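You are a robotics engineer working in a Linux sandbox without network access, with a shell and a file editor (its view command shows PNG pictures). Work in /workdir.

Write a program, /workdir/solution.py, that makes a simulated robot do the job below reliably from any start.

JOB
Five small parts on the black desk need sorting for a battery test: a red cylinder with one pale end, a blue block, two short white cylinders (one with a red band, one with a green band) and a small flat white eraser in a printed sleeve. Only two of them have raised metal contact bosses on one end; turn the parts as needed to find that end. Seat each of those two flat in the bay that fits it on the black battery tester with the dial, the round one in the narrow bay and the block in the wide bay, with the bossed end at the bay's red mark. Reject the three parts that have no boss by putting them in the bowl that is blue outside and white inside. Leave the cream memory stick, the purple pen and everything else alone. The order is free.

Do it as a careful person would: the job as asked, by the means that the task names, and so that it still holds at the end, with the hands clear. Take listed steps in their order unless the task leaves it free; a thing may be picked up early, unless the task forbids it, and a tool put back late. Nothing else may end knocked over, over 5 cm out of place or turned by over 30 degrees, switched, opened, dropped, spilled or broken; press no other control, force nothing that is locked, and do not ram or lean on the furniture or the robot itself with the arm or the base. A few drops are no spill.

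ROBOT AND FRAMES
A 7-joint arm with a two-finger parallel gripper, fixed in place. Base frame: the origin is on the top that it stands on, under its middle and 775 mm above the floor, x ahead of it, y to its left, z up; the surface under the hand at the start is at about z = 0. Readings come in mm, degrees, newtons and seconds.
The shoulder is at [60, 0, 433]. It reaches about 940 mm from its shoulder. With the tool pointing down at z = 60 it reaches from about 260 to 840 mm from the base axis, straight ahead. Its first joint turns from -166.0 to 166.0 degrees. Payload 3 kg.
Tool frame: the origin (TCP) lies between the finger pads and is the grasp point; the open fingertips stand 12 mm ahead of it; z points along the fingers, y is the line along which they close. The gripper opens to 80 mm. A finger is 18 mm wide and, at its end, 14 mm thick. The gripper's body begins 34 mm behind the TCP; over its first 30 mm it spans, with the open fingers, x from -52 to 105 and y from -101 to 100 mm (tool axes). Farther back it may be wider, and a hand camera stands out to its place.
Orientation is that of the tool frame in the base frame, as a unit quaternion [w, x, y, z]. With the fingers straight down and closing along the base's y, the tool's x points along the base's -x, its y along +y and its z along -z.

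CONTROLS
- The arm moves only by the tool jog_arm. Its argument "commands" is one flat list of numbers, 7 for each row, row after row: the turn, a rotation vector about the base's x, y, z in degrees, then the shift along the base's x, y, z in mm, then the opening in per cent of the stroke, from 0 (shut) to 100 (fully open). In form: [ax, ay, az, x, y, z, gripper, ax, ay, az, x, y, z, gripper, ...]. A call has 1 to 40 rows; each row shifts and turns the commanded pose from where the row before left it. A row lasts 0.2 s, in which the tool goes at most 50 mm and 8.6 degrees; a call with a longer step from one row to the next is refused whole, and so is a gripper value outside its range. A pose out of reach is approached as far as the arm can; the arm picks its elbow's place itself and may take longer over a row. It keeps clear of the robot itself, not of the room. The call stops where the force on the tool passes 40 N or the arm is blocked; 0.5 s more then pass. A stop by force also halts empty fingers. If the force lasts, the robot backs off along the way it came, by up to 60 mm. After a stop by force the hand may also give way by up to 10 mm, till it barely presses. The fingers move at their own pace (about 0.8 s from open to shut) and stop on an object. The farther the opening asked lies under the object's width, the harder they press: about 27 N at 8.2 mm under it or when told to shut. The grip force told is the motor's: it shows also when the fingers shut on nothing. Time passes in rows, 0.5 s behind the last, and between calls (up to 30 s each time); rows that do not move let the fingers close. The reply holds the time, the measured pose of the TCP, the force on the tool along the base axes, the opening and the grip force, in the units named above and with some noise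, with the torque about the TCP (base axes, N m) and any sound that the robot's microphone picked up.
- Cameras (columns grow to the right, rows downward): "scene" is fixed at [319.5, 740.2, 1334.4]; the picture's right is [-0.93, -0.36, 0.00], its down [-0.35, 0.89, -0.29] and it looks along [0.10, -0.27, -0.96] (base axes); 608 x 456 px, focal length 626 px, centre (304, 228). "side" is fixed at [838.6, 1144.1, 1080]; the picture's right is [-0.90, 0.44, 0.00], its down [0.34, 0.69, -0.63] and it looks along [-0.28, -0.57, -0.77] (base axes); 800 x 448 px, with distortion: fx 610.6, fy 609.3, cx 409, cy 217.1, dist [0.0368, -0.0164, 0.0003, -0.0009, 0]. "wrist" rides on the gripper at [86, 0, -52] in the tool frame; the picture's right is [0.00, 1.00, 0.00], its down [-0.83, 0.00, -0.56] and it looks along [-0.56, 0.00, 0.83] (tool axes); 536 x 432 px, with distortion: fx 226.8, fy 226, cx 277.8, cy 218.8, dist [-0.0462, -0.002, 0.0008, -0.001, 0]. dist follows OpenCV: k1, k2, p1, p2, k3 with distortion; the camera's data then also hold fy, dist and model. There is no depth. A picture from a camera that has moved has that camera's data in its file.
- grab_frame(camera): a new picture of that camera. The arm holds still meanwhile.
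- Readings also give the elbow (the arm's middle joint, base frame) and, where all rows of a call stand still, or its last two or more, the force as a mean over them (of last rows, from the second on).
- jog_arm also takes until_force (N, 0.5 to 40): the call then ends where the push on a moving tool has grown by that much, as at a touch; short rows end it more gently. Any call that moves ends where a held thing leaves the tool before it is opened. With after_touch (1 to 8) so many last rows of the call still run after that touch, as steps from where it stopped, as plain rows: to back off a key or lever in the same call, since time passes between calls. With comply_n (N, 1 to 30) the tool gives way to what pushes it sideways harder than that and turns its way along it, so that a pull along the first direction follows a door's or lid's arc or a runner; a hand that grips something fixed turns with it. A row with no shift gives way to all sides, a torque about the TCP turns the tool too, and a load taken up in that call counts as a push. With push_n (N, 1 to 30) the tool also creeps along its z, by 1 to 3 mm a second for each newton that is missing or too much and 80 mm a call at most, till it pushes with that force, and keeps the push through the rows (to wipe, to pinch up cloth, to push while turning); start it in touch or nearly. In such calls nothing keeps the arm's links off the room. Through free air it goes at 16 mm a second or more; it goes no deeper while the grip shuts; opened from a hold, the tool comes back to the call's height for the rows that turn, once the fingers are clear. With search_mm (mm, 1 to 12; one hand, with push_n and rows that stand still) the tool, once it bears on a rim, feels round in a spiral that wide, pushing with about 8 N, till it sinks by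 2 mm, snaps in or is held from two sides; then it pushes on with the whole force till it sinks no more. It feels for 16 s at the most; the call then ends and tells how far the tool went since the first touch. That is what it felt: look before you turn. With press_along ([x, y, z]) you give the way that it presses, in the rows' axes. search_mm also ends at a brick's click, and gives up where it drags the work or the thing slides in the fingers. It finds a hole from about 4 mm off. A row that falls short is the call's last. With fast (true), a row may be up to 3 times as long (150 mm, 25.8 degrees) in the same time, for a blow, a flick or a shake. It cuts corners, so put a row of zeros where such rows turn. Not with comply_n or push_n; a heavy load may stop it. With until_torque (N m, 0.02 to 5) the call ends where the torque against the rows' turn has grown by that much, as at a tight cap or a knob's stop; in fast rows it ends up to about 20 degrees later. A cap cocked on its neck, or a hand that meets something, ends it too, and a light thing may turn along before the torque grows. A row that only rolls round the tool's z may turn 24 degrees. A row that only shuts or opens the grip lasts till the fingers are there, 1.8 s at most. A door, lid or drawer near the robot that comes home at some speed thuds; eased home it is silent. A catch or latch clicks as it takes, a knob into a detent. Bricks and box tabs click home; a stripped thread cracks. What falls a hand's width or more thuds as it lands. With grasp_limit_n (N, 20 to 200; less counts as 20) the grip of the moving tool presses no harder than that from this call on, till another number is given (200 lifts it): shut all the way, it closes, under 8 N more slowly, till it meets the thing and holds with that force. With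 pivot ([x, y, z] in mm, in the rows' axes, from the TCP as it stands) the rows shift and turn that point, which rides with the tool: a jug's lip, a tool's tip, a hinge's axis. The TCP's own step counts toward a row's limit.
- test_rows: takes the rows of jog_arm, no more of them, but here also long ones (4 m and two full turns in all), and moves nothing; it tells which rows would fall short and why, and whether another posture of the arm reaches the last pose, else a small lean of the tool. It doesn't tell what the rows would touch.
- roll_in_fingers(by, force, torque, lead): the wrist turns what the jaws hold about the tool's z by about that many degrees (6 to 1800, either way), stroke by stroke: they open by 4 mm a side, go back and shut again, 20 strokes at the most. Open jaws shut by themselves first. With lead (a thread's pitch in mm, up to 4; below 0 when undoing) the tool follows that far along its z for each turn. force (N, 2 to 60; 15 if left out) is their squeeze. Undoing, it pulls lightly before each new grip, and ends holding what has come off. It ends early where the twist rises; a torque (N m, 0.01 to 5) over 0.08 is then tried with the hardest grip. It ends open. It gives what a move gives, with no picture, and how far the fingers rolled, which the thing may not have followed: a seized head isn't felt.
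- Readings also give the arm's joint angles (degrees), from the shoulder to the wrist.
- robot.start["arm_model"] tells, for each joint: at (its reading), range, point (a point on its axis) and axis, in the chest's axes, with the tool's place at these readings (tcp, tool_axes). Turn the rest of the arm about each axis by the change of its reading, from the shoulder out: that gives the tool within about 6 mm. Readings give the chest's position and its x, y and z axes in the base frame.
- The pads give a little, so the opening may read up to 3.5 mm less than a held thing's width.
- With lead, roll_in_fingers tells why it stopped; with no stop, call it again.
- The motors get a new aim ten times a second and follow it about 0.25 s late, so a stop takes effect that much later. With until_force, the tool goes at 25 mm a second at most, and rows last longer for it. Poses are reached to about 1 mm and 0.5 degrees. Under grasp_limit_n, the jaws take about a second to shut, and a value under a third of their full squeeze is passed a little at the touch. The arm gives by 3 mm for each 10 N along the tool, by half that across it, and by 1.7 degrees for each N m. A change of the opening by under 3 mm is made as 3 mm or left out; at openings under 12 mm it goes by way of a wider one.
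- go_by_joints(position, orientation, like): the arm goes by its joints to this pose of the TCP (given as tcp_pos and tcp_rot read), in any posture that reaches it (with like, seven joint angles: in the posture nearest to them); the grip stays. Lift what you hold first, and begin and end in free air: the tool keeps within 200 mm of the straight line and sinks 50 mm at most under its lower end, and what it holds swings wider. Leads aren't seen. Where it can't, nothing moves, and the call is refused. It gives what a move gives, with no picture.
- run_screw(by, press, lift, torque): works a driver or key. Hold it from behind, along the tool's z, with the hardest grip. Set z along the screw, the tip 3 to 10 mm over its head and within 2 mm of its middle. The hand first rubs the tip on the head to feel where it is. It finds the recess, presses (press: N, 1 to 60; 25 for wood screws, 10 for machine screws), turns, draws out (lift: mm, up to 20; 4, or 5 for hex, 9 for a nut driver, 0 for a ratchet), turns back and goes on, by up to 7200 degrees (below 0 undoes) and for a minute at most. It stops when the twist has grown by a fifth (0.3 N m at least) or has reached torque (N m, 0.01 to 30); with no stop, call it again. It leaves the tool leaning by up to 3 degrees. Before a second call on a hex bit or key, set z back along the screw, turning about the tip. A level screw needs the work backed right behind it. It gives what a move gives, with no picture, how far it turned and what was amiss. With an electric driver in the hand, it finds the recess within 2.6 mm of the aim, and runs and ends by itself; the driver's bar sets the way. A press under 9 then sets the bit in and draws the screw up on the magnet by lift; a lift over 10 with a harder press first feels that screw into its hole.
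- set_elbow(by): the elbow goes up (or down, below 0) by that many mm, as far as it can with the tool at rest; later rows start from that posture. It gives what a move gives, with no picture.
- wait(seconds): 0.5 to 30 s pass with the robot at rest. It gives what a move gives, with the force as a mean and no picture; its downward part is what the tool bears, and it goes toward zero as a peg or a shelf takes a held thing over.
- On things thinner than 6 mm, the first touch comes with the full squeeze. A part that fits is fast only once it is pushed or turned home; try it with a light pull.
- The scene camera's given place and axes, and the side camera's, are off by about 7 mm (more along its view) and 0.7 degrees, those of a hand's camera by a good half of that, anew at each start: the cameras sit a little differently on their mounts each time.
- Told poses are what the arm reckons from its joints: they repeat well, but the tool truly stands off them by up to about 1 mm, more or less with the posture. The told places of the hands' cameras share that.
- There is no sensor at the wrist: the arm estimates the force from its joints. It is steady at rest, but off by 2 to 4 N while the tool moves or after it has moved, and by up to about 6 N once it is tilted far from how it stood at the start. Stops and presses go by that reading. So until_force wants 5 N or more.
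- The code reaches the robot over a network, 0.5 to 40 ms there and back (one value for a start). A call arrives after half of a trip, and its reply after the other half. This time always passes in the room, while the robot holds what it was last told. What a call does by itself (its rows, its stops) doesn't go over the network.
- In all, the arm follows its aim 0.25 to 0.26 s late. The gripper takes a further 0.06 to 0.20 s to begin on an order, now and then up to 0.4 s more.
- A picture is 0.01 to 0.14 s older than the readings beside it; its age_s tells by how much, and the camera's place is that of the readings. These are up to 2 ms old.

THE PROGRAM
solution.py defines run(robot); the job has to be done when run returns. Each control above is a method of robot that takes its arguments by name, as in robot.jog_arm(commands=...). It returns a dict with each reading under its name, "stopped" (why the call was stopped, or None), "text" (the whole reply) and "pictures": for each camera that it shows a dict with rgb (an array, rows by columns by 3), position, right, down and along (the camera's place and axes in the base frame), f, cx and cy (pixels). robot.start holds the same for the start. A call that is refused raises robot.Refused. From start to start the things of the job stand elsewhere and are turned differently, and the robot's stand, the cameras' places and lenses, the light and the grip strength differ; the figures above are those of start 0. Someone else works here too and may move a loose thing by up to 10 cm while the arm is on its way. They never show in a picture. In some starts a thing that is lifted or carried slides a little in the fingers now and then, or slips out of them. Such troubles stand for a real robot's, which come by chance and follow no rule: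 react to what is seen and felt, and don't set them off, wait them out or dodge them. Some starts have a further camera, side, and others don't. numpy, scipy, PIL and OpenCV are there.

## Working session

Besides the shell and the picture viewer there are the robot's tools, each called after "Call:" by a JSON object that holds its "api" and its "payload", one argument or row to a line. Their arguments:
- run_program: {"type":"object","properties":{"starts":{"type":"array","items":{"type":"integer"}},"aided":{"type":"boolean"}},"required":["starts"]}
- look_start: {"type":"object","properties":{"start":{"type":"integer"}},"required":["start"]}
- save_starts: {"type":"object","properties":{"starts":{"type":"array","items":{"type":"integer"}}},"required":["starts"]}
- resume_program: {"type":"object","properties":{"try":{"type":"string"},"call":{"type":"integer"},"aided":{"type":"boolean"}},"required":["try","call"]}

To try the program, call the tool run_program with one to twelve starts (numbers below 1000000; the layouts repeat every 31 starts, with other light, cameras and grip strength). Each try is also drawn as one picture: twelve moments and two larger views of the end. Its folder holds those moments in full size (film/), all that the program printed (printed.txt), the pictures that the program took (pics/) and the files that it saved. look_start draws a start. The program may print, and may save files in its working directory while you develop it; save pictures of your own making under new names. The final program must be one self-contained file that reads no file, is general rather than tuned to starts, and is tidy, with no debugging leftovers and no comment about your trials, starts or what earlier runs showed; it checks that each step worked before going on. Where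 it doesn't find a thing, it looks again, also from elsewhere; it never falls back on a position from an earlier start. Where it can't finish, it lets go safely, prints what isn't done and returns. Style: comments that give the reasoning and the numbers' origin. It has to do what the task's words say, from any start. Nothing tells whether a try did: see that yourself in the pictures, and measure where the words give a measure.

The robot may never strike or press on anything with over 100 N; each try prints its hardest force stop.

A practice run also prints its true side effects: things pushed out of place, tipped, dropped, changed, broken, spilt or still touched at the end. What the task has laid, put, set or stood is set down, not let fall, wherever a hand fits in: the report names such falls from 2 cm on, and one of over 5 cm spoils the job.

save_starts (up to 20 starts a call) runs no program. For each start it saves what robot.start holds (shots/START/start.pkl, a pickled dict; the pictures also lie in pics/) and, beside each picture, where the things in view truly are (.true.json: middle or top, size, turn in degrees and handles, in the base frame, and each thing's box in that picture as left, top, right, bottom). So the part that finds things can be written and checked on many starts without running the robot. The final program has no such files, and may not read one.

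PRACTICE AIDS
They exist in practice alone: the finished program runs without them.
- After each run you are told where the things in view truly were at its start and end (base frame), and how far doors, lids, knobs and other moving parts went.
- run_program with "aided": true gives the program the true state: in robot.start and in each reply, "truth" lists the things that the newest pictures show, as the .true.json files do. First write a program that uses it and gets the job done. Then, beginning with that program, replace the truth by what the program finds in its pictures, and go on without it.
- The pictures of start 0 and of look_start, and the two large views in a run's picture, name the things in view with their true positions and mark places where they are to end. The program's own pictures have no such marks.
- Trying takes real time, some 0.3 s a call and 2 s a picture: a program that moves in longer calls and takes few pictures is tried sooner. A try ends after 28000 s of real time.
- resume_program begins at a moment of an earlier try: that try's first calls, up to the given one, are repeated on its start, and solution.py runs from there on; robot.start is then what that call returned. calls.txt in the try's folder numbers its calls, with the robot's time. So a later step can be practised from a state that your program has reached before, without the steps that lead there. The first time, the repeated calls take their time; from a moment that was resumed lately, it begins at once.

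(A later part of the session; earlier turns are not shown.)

```bash
cd /workdir; cat src/10_geometry* src/20_arm* src/40_camera* src/50_room*
```

```text
from collections import namedtuple
from copy import copy
from itertools import chain as one_after_another

import cv2
import numpy as np
from numpy.linalg import inv, norm
from scipy.optimize import least_squares
from scipy.spatial.transform import Rotation


# ======================================================================================
# Geometry. Lengths are mm, angles degrees; a pose is a 4 x 4 matrix in the base frame.
# ======================================================================================

def sin(angle):
    return np.sin(np.radians(angle))


def cos(angle):
    return np.cos(np.radians(angle))


def shift(x=0.0, y=0.0, z=0.0):
    """A translation; arrays give a stack of them, here and in `turn`."""
    x, y, z = np.broadcast_arrays(x, y, z)
    T = np.tile(np.eye(4), x.shape + (1, 1))
    T[..., :3, 3] = np.stack([x, y, z], -1)
    return T


def turn(axis, angle):
    angle = np.radians(angle)
    i, j = {'x': (1, 2), 'y': (2, 0), 'z': (0, 1)}[axis]
    T = np.tile(np.eye(4), np.shape(angle) + (1, 1))
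    T[..., i, i] = T[..., j, j] = np.cos(angle)
    T[..., j, i], T[..., i, j] = np.sin(angle), -np.sin(angle)
    return T


def level(x, y, yaw, z=0.0):
    return shift(x, y, z) @ turn('z', yaw)


def hand_down(yaw, pitch=0.0, roll=0.0):
    """The tool with the fingers down and the camera on the side `yaw`. A positive pitch
    leans the wrist away from the camera, a positive roll leans it to the tool's +y."""
    return turn('z', yaw) @ turn('x', 180) @ turn('y', pitch) @ turn('x', roll)


def apply(T, points):
    points = np.asarray(points, float)
    return points @ np.swapaxes(T[..., :3, :3], -1, -2) + (T[..., None, :3, 3] if points.ndim > 1 else T[..., :3, 3])


def heading(T):
    return np.degrees(np.arctan2(T[..., 1, 0], T[..., 0, 0]))


def unit(v):
    return v / np.maximum(norm(v, axis=-1, keepdims=True), 1e-9)


def wrap(angle, period=360):
    return (angle + period / 2) % period - period / 2
# ======================================================================================
# The arm: kinematics, and its body as spheres.
# ======================================================================================

# Link table (a, d, twist) of this 7-joint arm and the map from the joint readings to its
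# angles. They agree with robot.start["arm_model"] and give the told TCP within 0.3 mm.
LINKS = [(0, 0, 0), (0, 0, -90), (0, 316, 90), (82.5, 0, 90), (-82.5, 384, -90), (0, 0, 90), (88, 0, 90)]
LINK_POSES = [shift(a) @ turn('x', twist) @ shift(z=d) for a, d, twist in LINKS]
JOINT_SIGN = np.array([1, 1, 1, -1, 1, -1, 1])
JOINT_ZERO = np.array([0, 0, 0, 0, 0, 180, 45])
JOINT_LOW = np.array([-164, -99, -164, 6, -164, -33, -209.0])
JOINT_HIGH = np.array([164, 99, 164, 174, 164, 179, 119.0])
SHOULDER = shift(60, 0, 433)
TOOL = level(0, 0, 135, 207)
FINGERTIP = 12.0        # the fingertips stand this far ahead of the TCP


def link_frames(q):
    """For postures q (n x 7): the poses of the seven links and of the tool (n x 8 x 4 x 4)."""
    turns = turn('z', np.atleast_2d(q) * JOINT_SIGN + JOINT_ZERO)
    frames, T = [], SHOULDER
    for i, link in enumerate(LINK_POSES):
        T = T @ link @ turns[:, i]
        frames.append(T)
    return np.stack(frames + [T @ TOOL], 1)


def tool_pose(q):
    return link_frames(q)[0, -1]


def solve_postures(targets, seeds, rounds=40):
    """Damped least squares from each seed to its tool pose: (postures, which arrived).
    Like the robot's own control it takes the least joint motion, so from a seed nearby it
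    also foretells where a straight jog leaves the elbow."""
    q = np.array(seeds, float)
    targets = np.broadcast_to(targets, (len(q), 4, 4))
    busy = np.arange(len(q))
    for _ in range(rounds):
        F = link_frames(q[busy])
        tool, goal = F[:, 7], targets[busy]
        twist = Rotation.from_matrix(goal[:, :3, :3] @ tool[:, :3, :3].transpose(0, 2, 1)).as_rotvec()
        error = np.c_[(goal[:, :3, 3] - tool[:, :3, 3]) / 300, twist]    # 300 mm count as a radian
        size = norm(error, axis=1)
        far = size > 3e-4
        busy, F, error, size = busy[far], F[far], error[far], size[far]
        if not len(busy):
            break
        axes = F[:, :7, :3, 2] * JOINT_SIGN[:, None]
        J = np.concatenate([np.cross(axes, F[:, 7:, :3, 3] - F[:, :7, :3, 3]) / 300, axes], 2)
        damping = (1e-5 + 0.05 * size ** 2)[:, None, None] * np.eye(6)
        step = J @ np.linalg.solve(J.transpose(0, 2, 1) @ J + damping, error[..., None])
        q[busy] = np.clip(q[busy] + np.degrees(step[..., 0]), JOINT_LOW, JOINT_HIGH)
    arrived = np.ones(len(q), bool)
    arrived[busy] = False
    return q, arrived


def chain(link, start, end, count, radius, end_radius=None):
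    radii = np.linspace(radius, end_radius or radius, count)
    return [(link, *p, r) for p, r in zip(np.linspace(start, end, count), radii)]


# Spheres (link, x, y, z, radius) fitted to the robot's outline in the cameras' pictures.
ARM_SPHERES = (
    chain(0, (0, 0, -190), (0, -20, -90), 3, 60) + chain(0, (0, -30, -30), (0, -75, 0), 2, 60)
    + chain(1, (0, 0, 30), (0, 0, 75), 2, 60) + chain(1, (0, -60, 45), (0, -190, 0), 4, 60)
    + chain(2, (0, 0, -110), (50, 30, -40), 3, 60) + chain(2, (82, 20, 0), (82, 58, 0), 2, 59)
    + chain(3, (0, 0, 20), (0, 0, 58), 2, 59) + chain(3, (-40, 40, 35), (-82, 110, 0), 3, 60)
    + chain(4, (0, 0, -255), (0, 15, -205), 2, 58) + chain(4, (0, 45, -175), (0, 75, -125), 3, 52, 42)
    + chain(4, (0, 82, -100), (0, 85, -45), 3, 42, 45) + chain(4, (0, 55, 0), (0, 85, 0), 2, 52)
    + chain(5, (0, 0, -25), (0, 0, 15), 2, 50) + chain(5, (45, 12, 0), (45, 12, 0), 1, 50)
    + chain(5, (88, -35, 0), (88, 42, 0), 4, 50) + chain(6, (0, 0, 78), (0, 0, 78), 1, 52)
    + chain(6, (30, 45, 82), (48, 58, 82), 2, 26) + chain(6, (45, 30, 82), (58, 48, 82), 2, 26))
# The gripper's body and lower edges, the box on its back, the camera with its bracket.
HAND_SPHERES = (
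    chain(7, (0, -76, -75), (0, 76, -75), 7, 28) + chain(7, (0, 55, -105), (0, 92, -95), 3, 13)
    + chain(7, (-8, -90, -44), (-8, 90, -44), 16, 11) + chain(7, (8, -90, -44), (8, 90, -44), 16, 11)
    + chain(7, (-40, -5, -60), (-40, 5, -60), 2, 17) + chain(7, (-37, 0, -78), (-37, 0, -78), 1, 23)
    + chain(7, (35, 0, -100), (70, 0, -75), 3, 13) + chain(7, (91, -6, -65), (91, 6, -65), 2, 19))
# One finger; its y counts from the pad's face.
FINGER_SPHERES = (
    chain(7, (-4, 5, 7), (4, 5, 7), 2, 5) + chain(7, (-4, 9, 7), (4, 9, 7), 2, 5)
    + chain(7, (0, 7, -2), (0, 16, -28), 4, 9.5, 12))
SPHERES = np.array(ARM_SPHERES + HAND_SPHERES + 2 * FINGER_SPHERES)
SPHERE_LINK = SPHERES[:, 0].astype(int)
SPHERE_SIDE = np.repeat([0, 1, -1], [len(ARM_SPHERES + HAND_SPHERES)] + 2 * [len(FINGER_SPHERES)])
# The tool's place is known better than the elbow's, so a gap at the hand or at a finger
# counts for more than the same gap at the arm.
SPHERE_WEIGHT = np.where(SPHERE_SIDE != 0, 4.0, np.where(SPHERE_LINK == 7, 2.0, 1.0))


def sphere_offsets(opening):
    """Each sphere's place on its link; an array of openings gives a stack of them."""
    offsets = np.tile(SPHERES[:, 1:4], np.shape(opening) + (1, 1))
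    finger = SPHERE_SIDE != 0
    offsets[..., finger, 1] = (SPHERES[finger, 2] + np.asarray(opening)[..., None] / 2) * SPHERE_SIDE[finger]
    return offsets


def sphere_centres(frames, opening):
    offsets = sphere_offsets(opening)
    centres = np.empty((len(frames), len(SPHERES), 3))
    for link in range(8):
        centres[:, SPHERE_LINK == link] = apply(frames[:, link], offsets[..., SPHERE_LINK == link, :])
    return centres


def solid(T, x, y, z, grow=0.0, hollow=False):
    """An upright box over the ranges x, y, z of the level frame T. `grow` rounds it out
    sideways (a point grows into a cylinder); `hollow` leaves only that outer wall."""
    centre = apply(T, (np.mean(x), np.mean(y), np.mean(z)))
    return (*centre, T[0, 0], T[1, 0], np.ptp(x) / 2, np.ptp(y) / 2, np.ptp(z) / 2, grow, hollow)


def distances(points, solids):
    """Signed distance of every point (... x 3) to every solid (... x m)."""
    cx, cy, cz, cos, sin, hx, hy, hz, grow, hollow = np.asarray(solids, np.float32).T
    x, y, z = (points[..., i, None].astype(np.float32) for i in range(3))
    x, y = x - cx, y - cy
    u, v = np.abs(x * cos + y * sin) - hx, np.abs(y * cos - x * sin) - hy
    across = np.hypot(np.maximum(u, 0), np.maximum(v, 0)) + np.minimum(np.maximum(u, v), 0) - grow
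    across = np.where(hollow > 0, np.abs(across + 3) - 3, across)
    height = np.abs(z - cz) - hz
    return np.hypot(np.maximum(across, 0), np.maximum(height, 0)) + np.minimum(np.maximum(across, height), 0)


def cast(origins, rays, solids):
    """How far each ray (... x 3) runs till it enters each solid (... x m); inf for a miss."""
    cx, cy, cz, cos, sin, hx, hy, hz, grow, _ = np.asarray(solids, np.float32).T
    x, y, z = (np.asarray(origins, np.float32)[..., i, None] - c for i, c in enumerate((cx, cy, cz)))
    a, b, c = (rays[..., i, None].astype(np.float32) for i in range(3))
    # The box is cut by the circle round it, which makes a grown point a cylinder.
    flat = a * a + b * b + 1e-9
    middle = -(x * a + y * b) / flat
    square = middle ** 2 - (x * x + y * y - (np.hypot(hx, hy) + grow) ** 2) / flat
    half = np.sqrt(np.maximum(square, 0))
    enter, leave = middle - half, middle + half
    for start, rate, size in ((x * cos + y * sin, a * cos + b * sin, hx + grow),
                              (y * cos - x * sin, b * cos - a * sin, hy + grow), (z, c, hz)):
        rate = 1 / np.where(np.abs(rate) < 1e-6, 1e-6, rate)
        middle, half = -start * rate, size * np.abs(rate)
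        enter, leave = np.maximum(enter, middle - half), np.minimum(leave, middle + half)
    return np.where((enter < leave) & (enter > 0), enter, np.inf)


# The robot's own stand, measured in the pictures: plate, foot, the arm's base, camera post.
# The robot refuses to come within 5 mm of its plate, so the plate is given 3 mm more.
BASE = np.eye(4)
STAND = [solid(BASE, (-200, 150), (-125, 213), (70, 103), 3), solid(BASE, (0, 0), (0, 0), (0, 70), 105),
         solid(BASE, (-20, 68), (-15, 15), (100, 240), 84), solid(BASE, (-165, -165), (180, 180), (100, 1300), 35)]
# ======================================================================================
# Pictures.
# ======================================================================================

def told_pose(data):
    """A camera's pose as the robot tells it: x to the right, y down and z along the view."""
    pose = shift(*data['position'])
    pose[:3, :3] = Rotation.from_matrix(np.array([data['right'], data['down'], data['along']], float).T).as_matrix()
    return pose


class Picture:
    """One picture with its camera, and with the arm as it stood. The hand's camera is placed
    by its `mount` in the tool frame, which can be calibrated; a fixed one as it is told."""

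    def __init__(self, data, arm, mount=None):
        self.rgb = np.asarray(data['rgb'], np.float32)[..., :3]
        self.tool = arm.pose
        self.pose = told_pose(data) if mount is None else self.tool @ mount
        self.focal = np.array([data['f'], data.get('fy', data['f'])], float)
        self.centre = np.array([data['cx'], data['cy']], float)
        self.dist = np.array(data.get('dist', [0] * 5), float)
        self.size = np.array(self.rgb.shape[1::-1])
        self.robot = self.robot_mask(arm.q, arm.width)
        self.hidden = self.robot

    @property
    def place(self):
        return self.pose[:3, 3]

    def project(self, points, pose=None):
        """Pixels (... x 2) of points; those behind or far beside the camera land far outside."""
        pose = self.pose if pose is None else pose
        p = (np.asarray(points, float) - pose[:3, 3]) @ pose[:3, :3]
        depth = np.maximum(p[..., 2], 1e-3)
        x, y = p[..., 0] / depth, p[..., 1] / depth
        k1, k2, p1, p2, k3 = self.dist
        r2 = np.minimum(x * x + y * y, 3.0)
        gain = 1 + r2 * (k1 + r2 * (k2 + r2 * k3))
        x, y = np.clip(x, -9, 9), np.clip(y, -9, 9)
        return np.stack([x * gain + 2 * p1 * x * y + p2 * (r2 + 2 * x * x),
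                         y * gain + 2 * p2 * x * y + p1 * (r2 + 2 * y * y)], -1) * self.focal + self.centre

    def rays(self, pixels):
        pixels = np.asarray(pixels, float)
        K = np.array([[self.focal[0], 0, self.centre[0]], [0, self.focal[1], self.centre[1]], [0, 0, 1]])
        flat = cv2.undistortPointsIter(pixels.reshape(-1, 1, 2), K, self.dist, None, None, (3, 20, 1e-7))[:, 0]
        return unit(np.c_[flat, np.ones(len(flat))] @ self.pose[:3, :3].T).reshape(pixels.shape[:-1] + (3,))

    def on_level(self, pixels, z):
        rays = self.rays(pixels)
        return self.place + rays * ((z - self.place[2]) / np.minimum(rays[..., 2:], -1e-3))

    def shows(self, points):
        pixels = self.project(points)
        u, v = np.moveaxis(np.clip(pixels, 0, self.size - 1).astype(int), -1, 0)
        return ((pixels > 6) & (pixels < self.size - 7)).all(-1) & ~self.hidden[v, u]

    def grain(self, points):
        """About how many mm a pixel covers at these points."""
        return (points - self.place) @ self.pose[:3, 2] / self.focal[0]

    def hide(self, solids):
        """Mark the pixels that show the arm or one of these solids instead of the desk."""
        v, u = np.mgrid[1:self.size[1]:3, 1:self.size[0]:3]
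        blocked = np.isfinite(cast(self.place, self.rays(np.dstack([u, v])), solids).min(-1))
        self.hidden = self.robot | (cv2.resize(blocked.astype(np.float32), tuple(map(int, self.size))) > 0.1)

    def robot_mask(self, posture, opening):
        """The pixels that the arm may cover, with a margin for the camera's own error."""
        centres = sphere_centres(link_frames(posture), opening + 3)[0]     # the fingers' corners stand out
        far = norm(centres - self.place, axis=1)
        on_hand = far.min() < 40
        mask = np.zeros(self.size[::-1], np.uint8)
        ring = np.linspace(0, 2 * np.pi, 16)[:, None]
        for centre, radius, distance, link in zip(centres, SPHERES[:, 4], far, SPHERE_LINK):
            way = (centre - self.place) / distance
            if distance < radius + 25 or way @ self.pose[:3, 2] < 0.35:
                continue
            radius += 3 if on_hand and link == 7 else 6 + 0.012 * distance
            side = unit(np.cross(way, self.pose[:3, 0]))
            outline = self.project(centre + radius * (np.cos(ring) * side + np.sin(ring) * np.cross(way, side)))
            cv2.fillConvexPoly(mask, cv2.convexHull(np.round(outline).astype(np.int32)), 1)
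        return mask > 0


def in_sight(places, points, solids):
    """Whether no solid lies between each place and each point; both broadcast as ... x 3."""
    way = points - places
    return cast(places, unit(way), solids).min(-1) > norm(way, axis=-1) - 6


def viewing(mount, opening, spots, solids, distance, side=(0, 0), slack=12, yaw=(-180, 180)):
    """(family, bounds) of hand poses whose camera shows the spots in the part of its picture
    above the fingers, from about that distance and from within about `slack` degrees of a
    `side`, which is (heading, angle off the vertical)."""
    target = spots.mean(0)
    wanted = (turn('z', side[0]) @ turn('y', side[1]))[:3, 2]

    def family(x):
        yaw, pitch, roll, u, v, far = x.T
        camera = hand_down(yaw, pitch, roll) @ mount
        way = (camera[:, :3, :3] @ unit(np.c_[u, v, np.ones(len(x))])[..., None])[..., 0]
        camera[:, :3, 3] = target - way * (far * distance)[:, None]
        p = apply(inv(camera), spots)
        framed = (np.abs(p[..., 0]) < p[..., 2]) & (p[..., 1] > -0.85 * p[..., 2]) & (p[..., 1] < 0.28 * p[..., 2])
        seen = (framed & in_sight(camera[:, None, :3, 3], spots, solids)).mean(1)
        off = np.degrees(np.arccos(np.clip(-way @ wanted, -1, 1)))
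        merit = 60 * (seen - 1) - 0.15 / slack * np.maximum(off - slack, 0) ** 2 - 30 * np.log(far) ** 2
        return (camera @ inv(mount))[:, None], np.full(len(x), opening), merit - 0.001 * (pitch ** 2 + 3 * roll ** 2)

    return family, [yaw, (-15, 55), (-30, 30), (-0.4, 0.4), (-0.55, 0.1), (0.75, 1.8)]


def triangulate(places, points):
    """Where the rays from several cameras' places through their own guesses of some points meet."""
    rays = unit(np.array(points) - np.array(places)[:, None])
    across = np.eye(3) - rays[..., :, None] * rays[..., None, :]
    return np.linalg.solve(across.sum(0), (across @ np.array(places)[:, None, :, None]).sum(0))[..., 0]
# ======================================================================================
# The room. Its furniture was measured once, in a frame of its own: x along the desk to the
# right, y towards the wall. Where the robot stands in it is found from the pictures.
# ======================================================================================

NOTES = [(-596, 77), (-514, 62), (-411, 62), (-241, 62), (-145, 70), (-66, 69)]     # x, z; 74 mm square
DARK, LIGHT, ORANGE, YELLOW = range(4)
# How likely each of these four colours is on a kind of surface.
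SURFACES = {'floor': (0.15, 0.08, 0.75, 0.02), 'black': (0.90, 0.07, 0.02, 0.01), 'wall': (0.45, 0.42, 0.04, 0.09),
            'piano': (0.70, 0.13, 0.15, 0.02), 'screen': (0.10, 0.74, 0.08, 0.08), 'note': (0.12, 0.15, 0.03, 0.70),
            'unknown': (0.52, 0.24, 0.20, 0.04)}


def room_surfaces(R):
    """What the cameras see of the room at pose R, as (solid, kind of surface)."""
    return [(solid(R, (-1000, 352), (-140, 505), (-30, 0)), 'black'),
            (solid(R, (-3000, 3000), (530, 560), (-775, 2000)), 'wall'),
            (solid(R, (352, 3000), (-140, 530), (-775, 0)), 'unknown'),
            (solid(R, (-3000, -1000), (-140, 530), (-775, 0)), 'unknown'),
            (solid(R @ level(-28, -178, -32), (0, 1200), (-540, 0), (-30, 110)), 'piano'),
            (solid(R @ level(222, 324, -20), (-93, 93), (-105, 105), (0, 342)), 'black'),
            (solid(R, (-648, -3), (241, 263), (85, 515)), 'black'),
            (solid(R, (-507, -30), (240, 241), (232, 500)), 'screen'),
            *[(solid(R, (x - 37, x + 37), (239, 240), (z - 37, z + 37)), 'note') for x, z in NOTES]]


def desk_top(R):
    return solid(R, (-1000, 1500), (-140, 530), (-100, 0))


def furniture(R):
    """All that stands on or by the desk and is high enough to be in the hand's way."""
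    return [solid(R, (-3000, 3000), (525, 700), (-100, 2000)),                          # wall
            solid(R, (-648, -3), (240, 264), (83, 516)),                                # monitor
            solid(R, (-547, -104), (264, 289), (143, 421)),                             # its back
            solid(R, (-3, 4), (245, 259), (230, 248)),                                  # its button
            solid(R, (-635, -28), (238, 241), (24, 83)),                                # its notes
            solid(R, (-326, -326), (290, 321), (0, 299), 20),                           # its column
            solid(R, (-326, -326), (316, 316), (0, 13), 101),                           # its foot
            solid(R @ level(-294, 291, 60), (20, 120), (-4, 4), (60, 170)),             # its cable
            solid(R @ level(-294, 291, 62), (120, 200), (-4, 4), (0, 80)),
            solid(R @ level(222, 324, -20), (-93, 93), (-105, 105), (0, 342)),          # speaker
            solid(R @ level(217, 308, -20), (-108, 108), (-113, 113), (0, 44)),         # its pad
            solid(R @ level(120, 166, 6), (-30, 30), (-16, 16), (0, 47)),               # pocket camera
            solid(R, (260, 480), (120, 260), (0, 65)),                                  # odds and ends
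            solid(R, (470, 1000), (170, 530), (0, 200)),                                # printer
            solid(R, (-513, -513), (71, 71), (0, 92), 105),                             # headphones
            solid(R, (-900, -620), (-100, 200), (0, 80)),                               # audio interface
            solid(R @ level(-28, -175, -32), (0, 1200), (-540, 0), (-50, 115))]         # piano


def colour_classes(rgb):
    red, green, blue = np.moveaxis(cv2.GaussianBlur(rgb, (0, 0), 1.0) + 10, -1, 0)
    bright = np.maximum(red, green)
    orange = (red > 1.5 * blue) & (red > 1.17 * green) & (bright > 100)
    yellow = (green > 1.25 * blue) & (red < 1.15 * green) & (bright > 100)
    return np.select([orange, yellow, bright > 135], [ORANGE, YELLOW, LIGHT], DARK)


def room_evidence(picture, count, rng, sharpness):
    """Random rays of a picture, most of them near colour borders, with the colour they show."""
    classes = colour_classes(picture.rgb)
    telling = np.where(classes == YELLOW, 3, 1).astype(np.float32)
    border = cv2.morphologyEx(classes.astype(np.uint8), cv2.MORPH_GRADIENT, np.ones((3, 3))) > 0
    chance = (cv2.GaussianBlur(border * telling, (0, 0), sharpness) + 0.02) * ~picture.robot
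    v, u = np.unravel_index(rng.choice(chance.size, count, p=chance.ravel() / chance.sum(dtype=float)), chance.shape)
    rays = picture.rays(np.c_[u, v])
    free = np.isinf(cast(picture.place, rays, STAND).min(1))
    return np.broadcast_to(picture.place, rays.shape)[free], rays[free], classes[v, u][free]


def fit_room(pictures, guess, spread, rng):
    """The room's pose that best explains the pictures' colours, within `spread` (mm, degrees)
    of a guess: the one with the highest mean log likelihood of a ray."""
    solids, kinds = zip(*room_surfaces(np.eye(4)))
    table = np.log([SURFACES[kind] for kind in (*kinds, 'floor', 'unknown')])
    middle = np.array([-130.0, 100.0, 0.0])

    def poses(x):
        return guess @ level(x[:, 0] + middle[0], x[:, 1] + middle[1], x[:, 2]) @ shift(*-middle)

    def rate(x, evidence):
        places, rays, seen = evidence
        scores = []
        for back in np.array_split(inv(poses(x)), len(x) * len(seen) // 20000 + 1):
            if len(back):
                runs = cast(apply(back, places), rays @ back[:, :3, :3].transpose(0, 2, 1), solids)
                # Rays that run flat meet the far side of the room, which isn't modelled.
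                missed = np.where(rays[:, 2] < -0.5, len(solids), len(solids) + 1)
                hit = np.where(np.isinf(runs.min(-1)), missed, runs.argmin(-1))
                scores.append(table[hit, seen].mean(1))
        return np.concatenate(scores)

    def gather(count, sharpness):
        return [np.concatenate(a) for a in zip(*(room_evidence(p, count // len(pictures), rng, sharpness) for p in pictures))]

    size = np.array([spread[0], spread[0], spread[1]], float)
    wide = spread[0] > 100
    x = rng.uniform(-size, size, (2500 if wide else 60, 3))
    stages = [(500, 30, 60, (60, 40, 25)), (1500, 10, 15, (25, 12))] if wide else []
    for count, sharpness, keep, steps in stages + [(4000, 3, 6, (12, 6, 3, 1.5, 0.8))]:
        evidence = gather(count, sharpness)
        score = rate(x, evidence)
        for step in steps:
            best = np.argsort(-score)[:keep]
            young = np.repeat(x[best], 6, 0) + rng.normal(size=(6 * keep, 3)) * step * np.array([1, 1, 0.15])
            x, score = np.r_[x[best], young], np.r_[score[best], rate(young, evidence)]
        x = x[np.argsort(-score)[:2 * keep]]
    return poses(x[:1])[0]


def find_room(pictures, rng):
    """The first picture is the scene camera's, which looks at the part of the desk to be worked on."""
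    x, y, _ = pictures[0].on_level(pictures[0].centre, 0)
    return fit_room(pictures, shift(x + 130, y - 100), (400, 180), rng)
```

```bash
cd /workdir; cat src/55_match* src/57_things*; 
```

```text
# ======================================================================================
# Finding things: a shape is drawn as the camera would see it, and moved till it matches.
# ======================================================================================

class Shape:
    """Flat faces (paint, corners anticlockwise from outside) in drawing order. The colour of
    each paint is taken from the picture, so light and colour cast don't matter; a paint's
    first word is the tone that it must then turn out to have. `size` is a part's length, width
    and height as it lies; `spot` is the middle of the bright patch by which it is first noticed."""

    def __init__(self, faces, size=(0, 0, 0), spot=(0, 0), symmetric=False):
        self.paints = list(dict.fromkeys(paint for paint, _ in faces))
        self.corners = np.concatenate([corners for _, corners in faces]).astype(float)
        ends = np.cumsum([len(corners) for _, corners in faces])
        self.faces = [(self.paints.index(paint) + 1, slice(end - len(corners), end))
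                      for (paint, corners), end in zip(faces, ends)]
        self.anchors = np.array([corners[0] for _, corners in faces], float)
        self.normals = np.array([np.cross(np.subtract(c[1], c[0]), np.subtract(c[2], c[1])) for _, c in faces])
        self.radius = norm(np.ptp(self.corners, axis=0)) / 2
        self.size, self.spot, self.symmetric = np.array(size, float), np.array(spot, float), symmetric


def circle(radius, a=0.0, b=0.0, count=12):
    angles = np.arange(count) * 360 / count
    return np.c_[a + radius * cos(angles), b + radius * sin(angles)]


def oblong(a, b):
    return np.array([(a[0], b[0]), (a[1], b[0]), (a[1], b[1]), (a[0], b[1])], float)


def flat(paint, outline, z):
    """A level face with that outline in (x, y)."""
    return [(paint, np.c_[outline, np.full(len(outline), z)])]


def cap(paint, outline, x, facing):
    """An end face with that outline in (y, z), facing along +x (1) or -x (-1)."""
    return [(paint, np.c_[np.full(len(outline), x), outline][::facing])]


def tube(paint, outline, x0, x1):
    """The sides of a body with that outline in (y, z); a list gives each side its own paint."""
    paints = [paint] * len(outline) if isinstance(paint, str) else paint
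    return [(name, np.array([(x0, *a), (x0, *b), (x1, *b), (x1, *a)]))
            for name, a, b in zip(paints, outline, np.roll(outline, -1, 0))]


def has_tone(tone, colour, ground):
    """Whether a colour is of that tone; the limits lie halfway between the tones as seen."""
    red, green, blue = colour + 10
    return {'red': red > 1.25 * max(green, blue), 'green': green > 1.08 * max(red, blue - 5),
            'blue': blue > 1.3 * red and blue > 1.05 * green, 'purple': min(red, blue) > 1.1 * green,
            'yellow': min(red, green) > 1.15 * blue,
            'pale': colour.min() > 0.68 * colour.max() and colour.mean() > 1.2 * ground.mean() + 12}.get(tone, True)


class Match(namedtuple('Match', 'shape pose quality overlap tones seen grain')):
    """A shape's best pose. `quality` is the share of the contrast near it that it explains,
    `overlap` how well it covers what stands out there, `seen` how much of it is in sight."""

    @property
    def score(self):
        return self.quality + self.overlap


# Ways in which a shape may move, as rows (shift, turn vector) in its own frame.
SLIDE, LEVEL, LEVEL_AND_UP = np.eye(6)[:2], np.eye(6)[[0, 1, 5]], np.eye(6)[[0, 1, 2, 5]]


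class Window:
    """The part of a picture round a shape, binned so that drawing stays cheap."""

    def __init__(self, picture, shape, pose, slack, pixels):
        self.picture, self.shape = picture, shape
        corners = apply(pose, shape.corners)
        self.grain = picture.grain(corners.mean(0))
        outline = picture.project(corners)
        margin = (slack + 4) / max(self.grain, 0.2) + 3
        self.corner = np.clip(outline.min(0) - margin, 0, picture.size).astype(int)
        end = np.clip(outline.max(0) + margin, 0, picture.size).astype(int)
        self.bin = max(int(np.ceil((end - self.corner).max() / pixels)), 1)
        self.columns, self.rows = (end - self.corner) // self.bin
        self.empty = min(self.columns, self.rows) < 6 or self.grain <= 0
        if not self.empty:
            self.rgb, self.usable = self.cut(picture.rgb), self.cut(picture.hidden)[..., 0] == 0
            v, u = np.mgrid[:3 * self.rows, :3 * self.columns] // 3
            self.cell = (v * self.columns + u) * (len(shape.paints) + 1)
            self.slopes = np.dstack([u / self.columns - 0.5, v / self.rows - 0.5])[::3, ::3].reshape(-1, 2)

    def cut(self, image):
        (u, v), n = self.corner, self.bin
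        return image[v:v + self.rows * n, u:u + self.columns * n].reshape(self.rows, n, self.columns, n, -1).mean((1, 3))

    def cover(self, pose, blur):
        """The share of each pixel that the ground and each paint take: 3 x 3 samples, blurred."""
        shape = self.shape
        outline = (self.picture.project(apply(pose, shape.corners)) - self.corner + 0.5) * 3 / self.bin - 0.5
        outline = np.round(np.clip(outline, -2000, 2000) * 16).astype(np.int32)
        facing = ((apply(inv(pose), self.picture.place) - shape.anchors) * shape.normals).sum(1) > 0
        canvas = np.zeros(self.cell.shape, np.uint8)
        for (paint, corners), drawn in zip(shape.faces, facing):
            if drawn:
                cv2.fillConvexPoly(canvas, outline[corners], paint, shift=4)
        count = len(shape.paints) + 1
        shares = np.bincount((self.cell + canvas).ravel(), minlength=self.rows * self.columns * count)
        shares = shares.reshape(self.rows, self.columns, count).astype(np.float32) / 9
        return cv2.GaussianBlur(shares, (0, 0), np.hypot(blur, 0.8 / self.bin)).reshape(-1, count)


def moved(pose, motion):
    step = shift(*motion[:3])
    step[:3, :3] = Rotation.from_rotvec(motion[3:]).as_matrix()
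    return pose @ step


def match(picture, shape, pose, freedom=LEVEL, slack=6, pixels=90, blurs=(3, 3, 2, 1.5, 1, 0, 0, 0)):
    """Move the shape from about `pose` till it explains the picture best, by one Gauss-Newton
    step at each of the blurs. Returns a Match, or None if the shape is out of sight."""
    window = Window(picture, shape, pose, slack, pixels)
    if window.empty:
        return None
    pixel = window.grain * window.bin
    freedom = freedom * np.repeat([1, 1.5 / shape.radius], 3)       # a unit moves the rim by about 1 mm
    ring = np.ones((2 * int(3.5 / pixel + 1.5) + 1,) * 2, np.uint8)
    trust = 1.0
    for blur in (*blurs, None):
        usable = window.usable.astype(np.float32)
        image = window.rgb * usable[..., None]
        if blur:        # what is hidden must not bleed into the rest
            image = cv2.GaussianBlur(image, (0, 0), blur) / (cv2.GaussianBlur(usable, (0, 0), blur)[..., None] + 1e-6)
        image, cover = image.reshape(-1, 3), window.cover(pose, blur or 0)
        body = 1 - cover[:, 0]
        near = cv2.dilate((body > 0.2).reshape(usable.shape).astype(np.uint8), ring).ravel() * usable.ravel()
        if body @ near < 4:
            return None
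        weight = near * trust
        basis = np.c_[cover, window.slopes * cover[:, :1]]
        gram = (basis.T * weight) @ basis + 0.05 * np.eye(basis.shape[1])
        mean = weight @ image / weight.sum()
        colours = mean + np.linalg.solve(gram, (basis.T * weight) @ (image - mean))
        colours[-2:] -= mean
        error = image - basis @ colours
        contrast = ((image - colours[0] - window.slopes @ colours[-2:]) ** 2).sum(1)
        if blur is None:
            break
        # Clutter beside the thing and highlights on it count for little.
        trust = 1 / (1 + (error ** 2).sum(1) / (0.3 * (near * body) @ contrast / (near @ body) + 1))
        probe = pixel * (0.5 + 0.3 * blur)
        rates = np.array([(window.cover(moved(pose, probe * way), blur) - window.cover(moved(pose, -probe * way), blur))
                          @ colours[:-2] for way in freedom]) / (2 * probe)
        # The part of a move that other colours would explain as well says nothing about the pose.
        rates = (rates - basis @ np.linalg.solve(gram, (basis.T * weight) @ rates)).reshape(len(freedom), -1)
        weighted = rates * np.repeat(near * trust, 3)
        normal = weighted @ rates.T
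        damping = (0.003 * normal.diagonal().max() + 1e-6) * np.eye(len(freedom))
        step = np.linalg.solve(normal + damping, weighted @ error.ravel())
        step *= min(1.0, pixel * (2 + blur) / (norm(step) + 1e-9))
        pose = moved(pose, step @ freedom)
    areas = near @ cover
    shown = {paint: colours[i + 1] for i, paint in enumerate(shape.paints) if areas[i + 1] > max(3, 0.003 * areas[1:].sum())}
    tones = all(has_tone(paint.split()[0], shown.get(paint, colours[0]), colours[0]) for paint in shape.paints)
    whole = cv2.contourArea(cv2.convexHull(picture.project(apply(pose, shape.corners)).astype(np.float32)))
    drawn = cv2.contourArea(cv2.convexHull(np.clip(picture.project(apply(pose, shape.corners)), 0, picture.size).astype(np.float32)))
    seen = (body @ near) / body.sum() * drawn / max(whole, 1e-6)
    there = contrast > 0.1 * (near * body) @ contrast / (near @ body)
    overlap = near @ (there & (body > 0.3)) / (near @ (there | (body > 0.3)) + 1e-6)
    return Match(shape, pose, 1 - near @ (error ** 2).sum(1) / (near @ contrast + 1e-6), overlap, tones, seen, window.grain)


def top_view(picture, frame, x, y, z, cell):
    """The picture as a map of the level z over the ranges x, y of a frame: (colours, which
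    cells it shows, the cells' places)."""
    v, u = np.mgrid[y[0]:y[1]:cell, x[0]:x[1]:cell]
    places = apply(frame, np.dstack([u, v, np.full(u.shape, z)]))
    pixels = picture.project(places).astype(np.float32)
    hidden = cv2.remap(picture.hidden.astype(np.uint8), pixels, None, cv2.INTER_NEAREST, borderValue=1)
    return cv2.remap(picture.rgb, pixels, None, cv2.INTER_LINEAR), hidden == 0, places


def standing_out(colours, shown, reach):
    """How much brighter each cell is than the ground within `reach` cells (a top-hat filter)."""
    bright = np.where(shown, np.sqrt(cv2.GaussianBlur(colours.max(-1), (0, 0), 0.6)), 99).astype(np.float32)
    ground = cv2.morphologyEx(bright, cv2.MORPH_OPEN, np.ones((reach, reach)))
    return np.where(shown & (ground < 99), np.maximum(bright - ground - 0.7, 0), 0).astype(np.float32)


def bright_spots(picture, frame, x, y, z, width, most):
    """Level poses of the patches about that wide which stand out most, x along their length."""
    colours, shown, places = top_view(picture, frame, x, y, z, width / 6)
    excess = cv2.morphologyEx(standing_out(colours, shown, 25), cv2.MORPH_OPEN, np.ones((3, 3)))      # no thin lines
    response = cv2.GaussianBlur(excess, (0, 0), 3)
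    rows, columns = np.nonzero((response == cv2.dilate(response, np.ones((7, 7)))) & (response > 0.5))
    spots = []
    for i in np.argsort(-response[rows, columns])[:3 * most]:
        around = np.s_[max(rows[i] - 24, 0):rows[i] + 25, max(columns[i] - 24, 0):columns[i] + 25]
        middle, core = places[rows[i], columns[i]], np.maximum(excess[around] - 0.5 * response[rows[i], columns[i]], 0)
        for _ in range(4):
            weight = core * np.exp(-(norm(places[around] - middle, axis=-1) / (1.7 * width)) ** 4)
            middle = np.tensordot(weight, places[around], 2) / (weight.sum() + 1e-9)
        offsets = (places[around] - middle) @ [1, 1j, 0]
        if all(norm(spot[:2, 3] - middle[:2]) > width / 2 for spot in spots):
            spots.append(level(*middle[:2], np.degrees(np.angle((weight * offsets ** 2).sum())) / 2))
    return spots[:most]


def recognise(picture, shape, spot, height):
    """The best match of a shape whose middle lies at that height, begun from a bright spot."""
    turns = (0, 90) if shape.symmetric else (0, 180, 90, 270)
    starts = [spot @ level(0, 0, angle, height) @ shift(*-shape.spot) for angle in turns]
    rough = [m for m in (match(picture, shape, pose, slack=10, pixels=45, blurs=(2, 1.5, 1, 0.5)) for pose in starts) if m]
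    if not rough:
        return None
    return match(picture, shape, max(rough, key=lambda m: m.quality + 0.1 * m.tones).pose, blurs=(1.5, 1, 0, 0, 0))
# ======================================================================================
# What the things look like. The measures are from close pictures of them.
# ======================================================================================

def fuse_shape(band):
    body = circle(4.7)
    return Shape(cap('dark end', body, -18.7, -1) + cap('dark other end', body, 18.7, 1)
                 + tube('metal cap', body, -18.7, 18.7) + tube('pale body', body, -10.7, 10.7)
                 + tube(band + ' band', body, -3.3, 3.3), (38, 10, 10), symmetric=True)


def cell_shape():
    """The red cylinder is a cell, with one boss on its pale end."""
    body, boss = circle(7), circle(2.6, count=6)
    return Shape(cap('metal rim', body, -24, -1) + cap('dark foot', 0.9 * body, -24, -1) + cap('dark head', body, 24.5, 1)
                 + tube('metal boss', boss, 24.5, 26.3) + cap('metal boss', boss, 26.3, 1)
                 + tube('metal rim', body, -24, -23.4) + tube('red body', body, -23.4, 13.8)
                 + tube('pale end', body, 13.8, 24.5), (49, 14, 14))


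def block_shape(on_edge=False):
    """The blue block is a battery with two bosses on one end."""
    y, z = (8.3, 12.7) if on_edge else (12.7, 8.3)
    body, faces = oblong((-y, y), (-z, z)), []
    for offset in (-6.4, 6.4):
        boss = circle(2.8, *((0, offset) if on_edge else (offset, 0)), count=6)
        faces += tube('metal boss', boss, 20, 24) + cap('metal boss', boss, 24, 1)
    faces = (cap('dark foot', body, -24, -1) + cap('dark head', body, 20, 1) + faces
             + tube(['under', 'left side', 'blue top', 'right side'], body, -24, 20))
    if on_edge:
        return Shape(faces, (48, 17, 26))
    return Shape(faces + flat('large print', oblong((-13, 0.7), (-9, 9)), z)
                 + flat('small print', oblong((11, 14.3), (-10.5, 10.5)), z), (48, 26, 17))


def eraser_shape(on_edge=False):
    body = oblong((-3.3, 3.3), (-6.5, 6.5)) if on_edge else oblong((-6.6, 6.6), (-3.5, 3))
    return Shape(cap('one end', body, -18.2, -1) + cap('other end', body, 18.2, 1)
                 + tube(['under', 'left side', 'pale top', 'right side'], body, -18.2, 18.2),
                 (37, 7, 13) if on_edge else (37, 13, 7), symmetric=True)


def stick_shape():
    body, plug = circle(1, count=8) * [9.6, 6], oblong((-5.3, 5.3), (-1.5, 1.5))
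    faces = tube('plug', plug, 15, 27) + cap('plug', plug, 27, 1)
    for size, x0, x1 in ((0.65, -26.5, 15), (1, -23.5, 12)):
        faces += cap('body end', size * body, x0, -1) + cap('body end', size * body, x1, 1)
        faces += tube(['left', 'top', 'top', 'right'] * 2, size * body, x0, x1)
    return Shape(faces, (53, 18, 14), spot=(-4, 0))


def pen_tip_shape():
    body = circle(4.5)
    return Shape(cap('end', body, -12, -1) + tube('pale tip', body, -12, 12) + tube('purple barrel', body, 12, 45), (57, 10, 10))


def cross(x, y, z):
    return (flat('red cross', oblong((x - 5, x + 5), (y - 1.4, y + 1.4)), z)
            + flat('red cross', oblong((x - 1.4, x + 1.4), (y - 5, y + 5)), z))


def minus(x, y, z):
    return flat('pale minus', oblong((x - 5, x + 5), (y - 1.4, y + 1.4)), z)


def button(x, y, z):
    upright = shift(x, y, z) @ turn('y', -90)
    return [(paint, apply(upright, corners)) for paint, corners in
            tube('button side', circle(9.5, count=16), -6, 0) + cap('red button', circle(9.5, count=16), 0, 1)]


def screw(x, y, z):
    return flat('pale screw', circle(2.4, x, y), z)


# The tester's marks, with their places in its frame.
MARKS = [(Shape(faces(0, 0, 0)), np.array(place)) for faces, place in (
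    (cross, (-40, -45, 37.6)), (cross, (32, -44, 37.6)), (minus, (-40, -7, 37.6)), (minus, (32, -8, 37.6)),
    (button, (47.8, 51.5, 41)), (screw, (-63.9, -73.9, 36.3)), (screw, (63.9, 73.9, 36.3)), (screw, (63.9, -73.9, 36.3)))]
TESTER_SHAPE = Shape(flat('pale dial', oblong((-59.3, 14.5), (37.5, 72.2)), 39) + button(47.8, 51.5, 41)
                     + [('mark', corners) for _, corners in cross(-40, -45, 37.6) + cross(32, -44, 37.6)],
                     spot=(-22.4, 54.9))
NOTES_SHAPE = Shape([(f'yellow note {i}', apply(shift(x, 239.4, z) @ turn('x', 90), np.c_[oblong((-37, 37), (-37, 37)), np.zeros(4)]))
                     for i, (x, z) in enumerate(NOTES)])


def find_bowl(picture, room, least=0.65):
    """The bowl's middle, as the place with most of a bright-to-dark rim round it, or None."""
    cell, pad = 2.5, 33
    colours, shown, places = top_view(picture, room, (-800, 450), (-230, 600), BOWL_HEIGHT, cell)
    white = np.sqrt(cv2.GaussianBlur(colours.min(-1), (0, 0), 0.6))
    rows, columns = white.shape

    def at(image, offset):
        u, v = np.round(offset / cell).astype(int) + pad
        return image[v:v + rows - 2 * pad, u:u + columns - 2 * pad]

    votes, count = 0, 0
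    for way in circle(1, count=48):
        inner, outer = way * (BOWL_RADIUS - 7), way * (BOWL_RADIUS + 3)
        both = at(shown, inner) & at(shown, outer)
        votes, count = votes + both * np.clip((at(white, inner) - at(white, outer)) / 2.5, -1, 1), count + both
    score = cv2.GaussianBlur(votes / np.maximum(count, 28), (0, 0), 1.0)
    best = np.unravel_index(np.argmax(score), score.shape)
    return places[pad:, pad:][best] * [1, 1, 0] if score[best] > least else None


def find_tester(picture, room):
    """The tester's pose, from its dial and button, or None. Other things score under 0.6."""
    spots = bright_spots(picture, room, (-700, 350), (-140, 500), 40, 40, 20)
    found = [m for m in (recognise(picture, TESTER_SHAPE, spot, 0) for spot in spots)
             if m and m.tones and m.quality > 0.7 and m.seen > 0.6]
    return max(found, key=lambda m: m.quality).pose if found else None


def find_marks(picture, tester):
    """The marks seen near where the tester's pose puts them: (picture, place, pixel, grain)."""
    found = [(place, match(picture, shape, tester @ shift(*place), SLIDE, slack=4, blurs=(2, 1.5, 1, 1, 0, 0, 0)))
             for shape, place in MARKS]
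    return [(picture, place, picture.project(m.pose[:3, 3]), m.grain) for place, m in found
            if m and m.tones and m.seen > 0.95 and m.quality > 0.6]


def fit_marks(marks, tester, tester_doubt, mount, mount_doubt=np.zeros(6)):
    """The tester's pose and the camera's mount that put the marks where they were seen, and
    how many marks then agree within a mm. The doubts say how far each number may be off."""
    def poses(x):
        return tester @ level(*x[:3] * tester_doubt), moved(mount, x[3:] * mount_doubt)

    def errors(x):
        T, M = poses(x)
        return np.reshape([(picture.project(apply(T, place), picture.tool @ M) - pixel) * grain
                           for picture, place, pixel, grain in marks], (-1, 2))

    # A mark is found to about 0.4 mm.
    x = least_squares(lambda x: np.r_[errors(x).ravel() / 0.4, x], np.zeros(9), loss='soft_l1').x
    return (*poses(x), int((norm(errors(x), axis=1) < 1).sum()))


def find_clutter(picture, part):
    """Small solids for all that shows bright on the desk round a part: cord, pen, other parts."""
    colours, shown, places = top_view(picture, part.pose, (-54, 54), (-54, 54), 4 - part.pose[2, 3], 1.5)
    own = np.array([part.solid()]) + [0, 0, 0, 0, 0, 3, 3, 2, 0, 0]
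    free = np.isinf(cast(picture.place, unit(places - picture.place), own)[..., 0])
    bright = cv2.blur(((standing_out(colours, shown, 21) > 2) & free).astype(np.float32), (3, 3)) > 0.3
    return [solid(shift(*place), (0, 0), (0, 0), (-4, 8), 1.5) for place in places[1::3, 1::3][bright[1::3, 1::3]]]


def find_slide(picture, part, hold):
    """How far along its length the held part lies from where `hold` puts it, or None. The
    fingers shade it unevenly, so only the hues are compared, not the brightness."""
    hues = copy(picture)
    blurred = cv2.GaussianBlur(picture.rgb, (0, 0), 0.7)
    hues.rgb, hues.hidden = 500 * blurred / (blurred.sum(-1, keepdims=True) + 100), picture.robot
    expected = picture.tool @ inv(hold)
    found = [m for m in (match(hues, part.shape, expected @ shift(guess), SLIDE, blurs=(1, 0, 0, 0))
                         for guess in np.arange(-10.5, 11, 3)) if m]
    return (inv(expected) @ max(found, key=lambda m: m.quality).pose)[0, 3] if found else None


def new_in_bowl(before, after, bowl):
    """The area in mm2 of the bowl's floor that differs between two pictures from one pose."""
    (old, old_shown, places), (new, new_shown, _) = (top_view(p, shift(*bowl), (-60, 60), (-60, 60), 14, 1.0)
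                                                     for p in (before, after))
    floor = old_shown & new_shown & (norm(places[..., :2] - bowl[:2], axis=-1) < 55)
    if not floor.any():
        return 0
    change = np.log(cv2.GaussianBlur(new, (0, 0), 1.0) + 20) - np.log(cv2.GaussianBlur(old, (0, 0), 1.0) + 20)
    return int((np.abs(change[floor] - np.median(change[floor], 0)).max(-1) > 0.12).sum())
```

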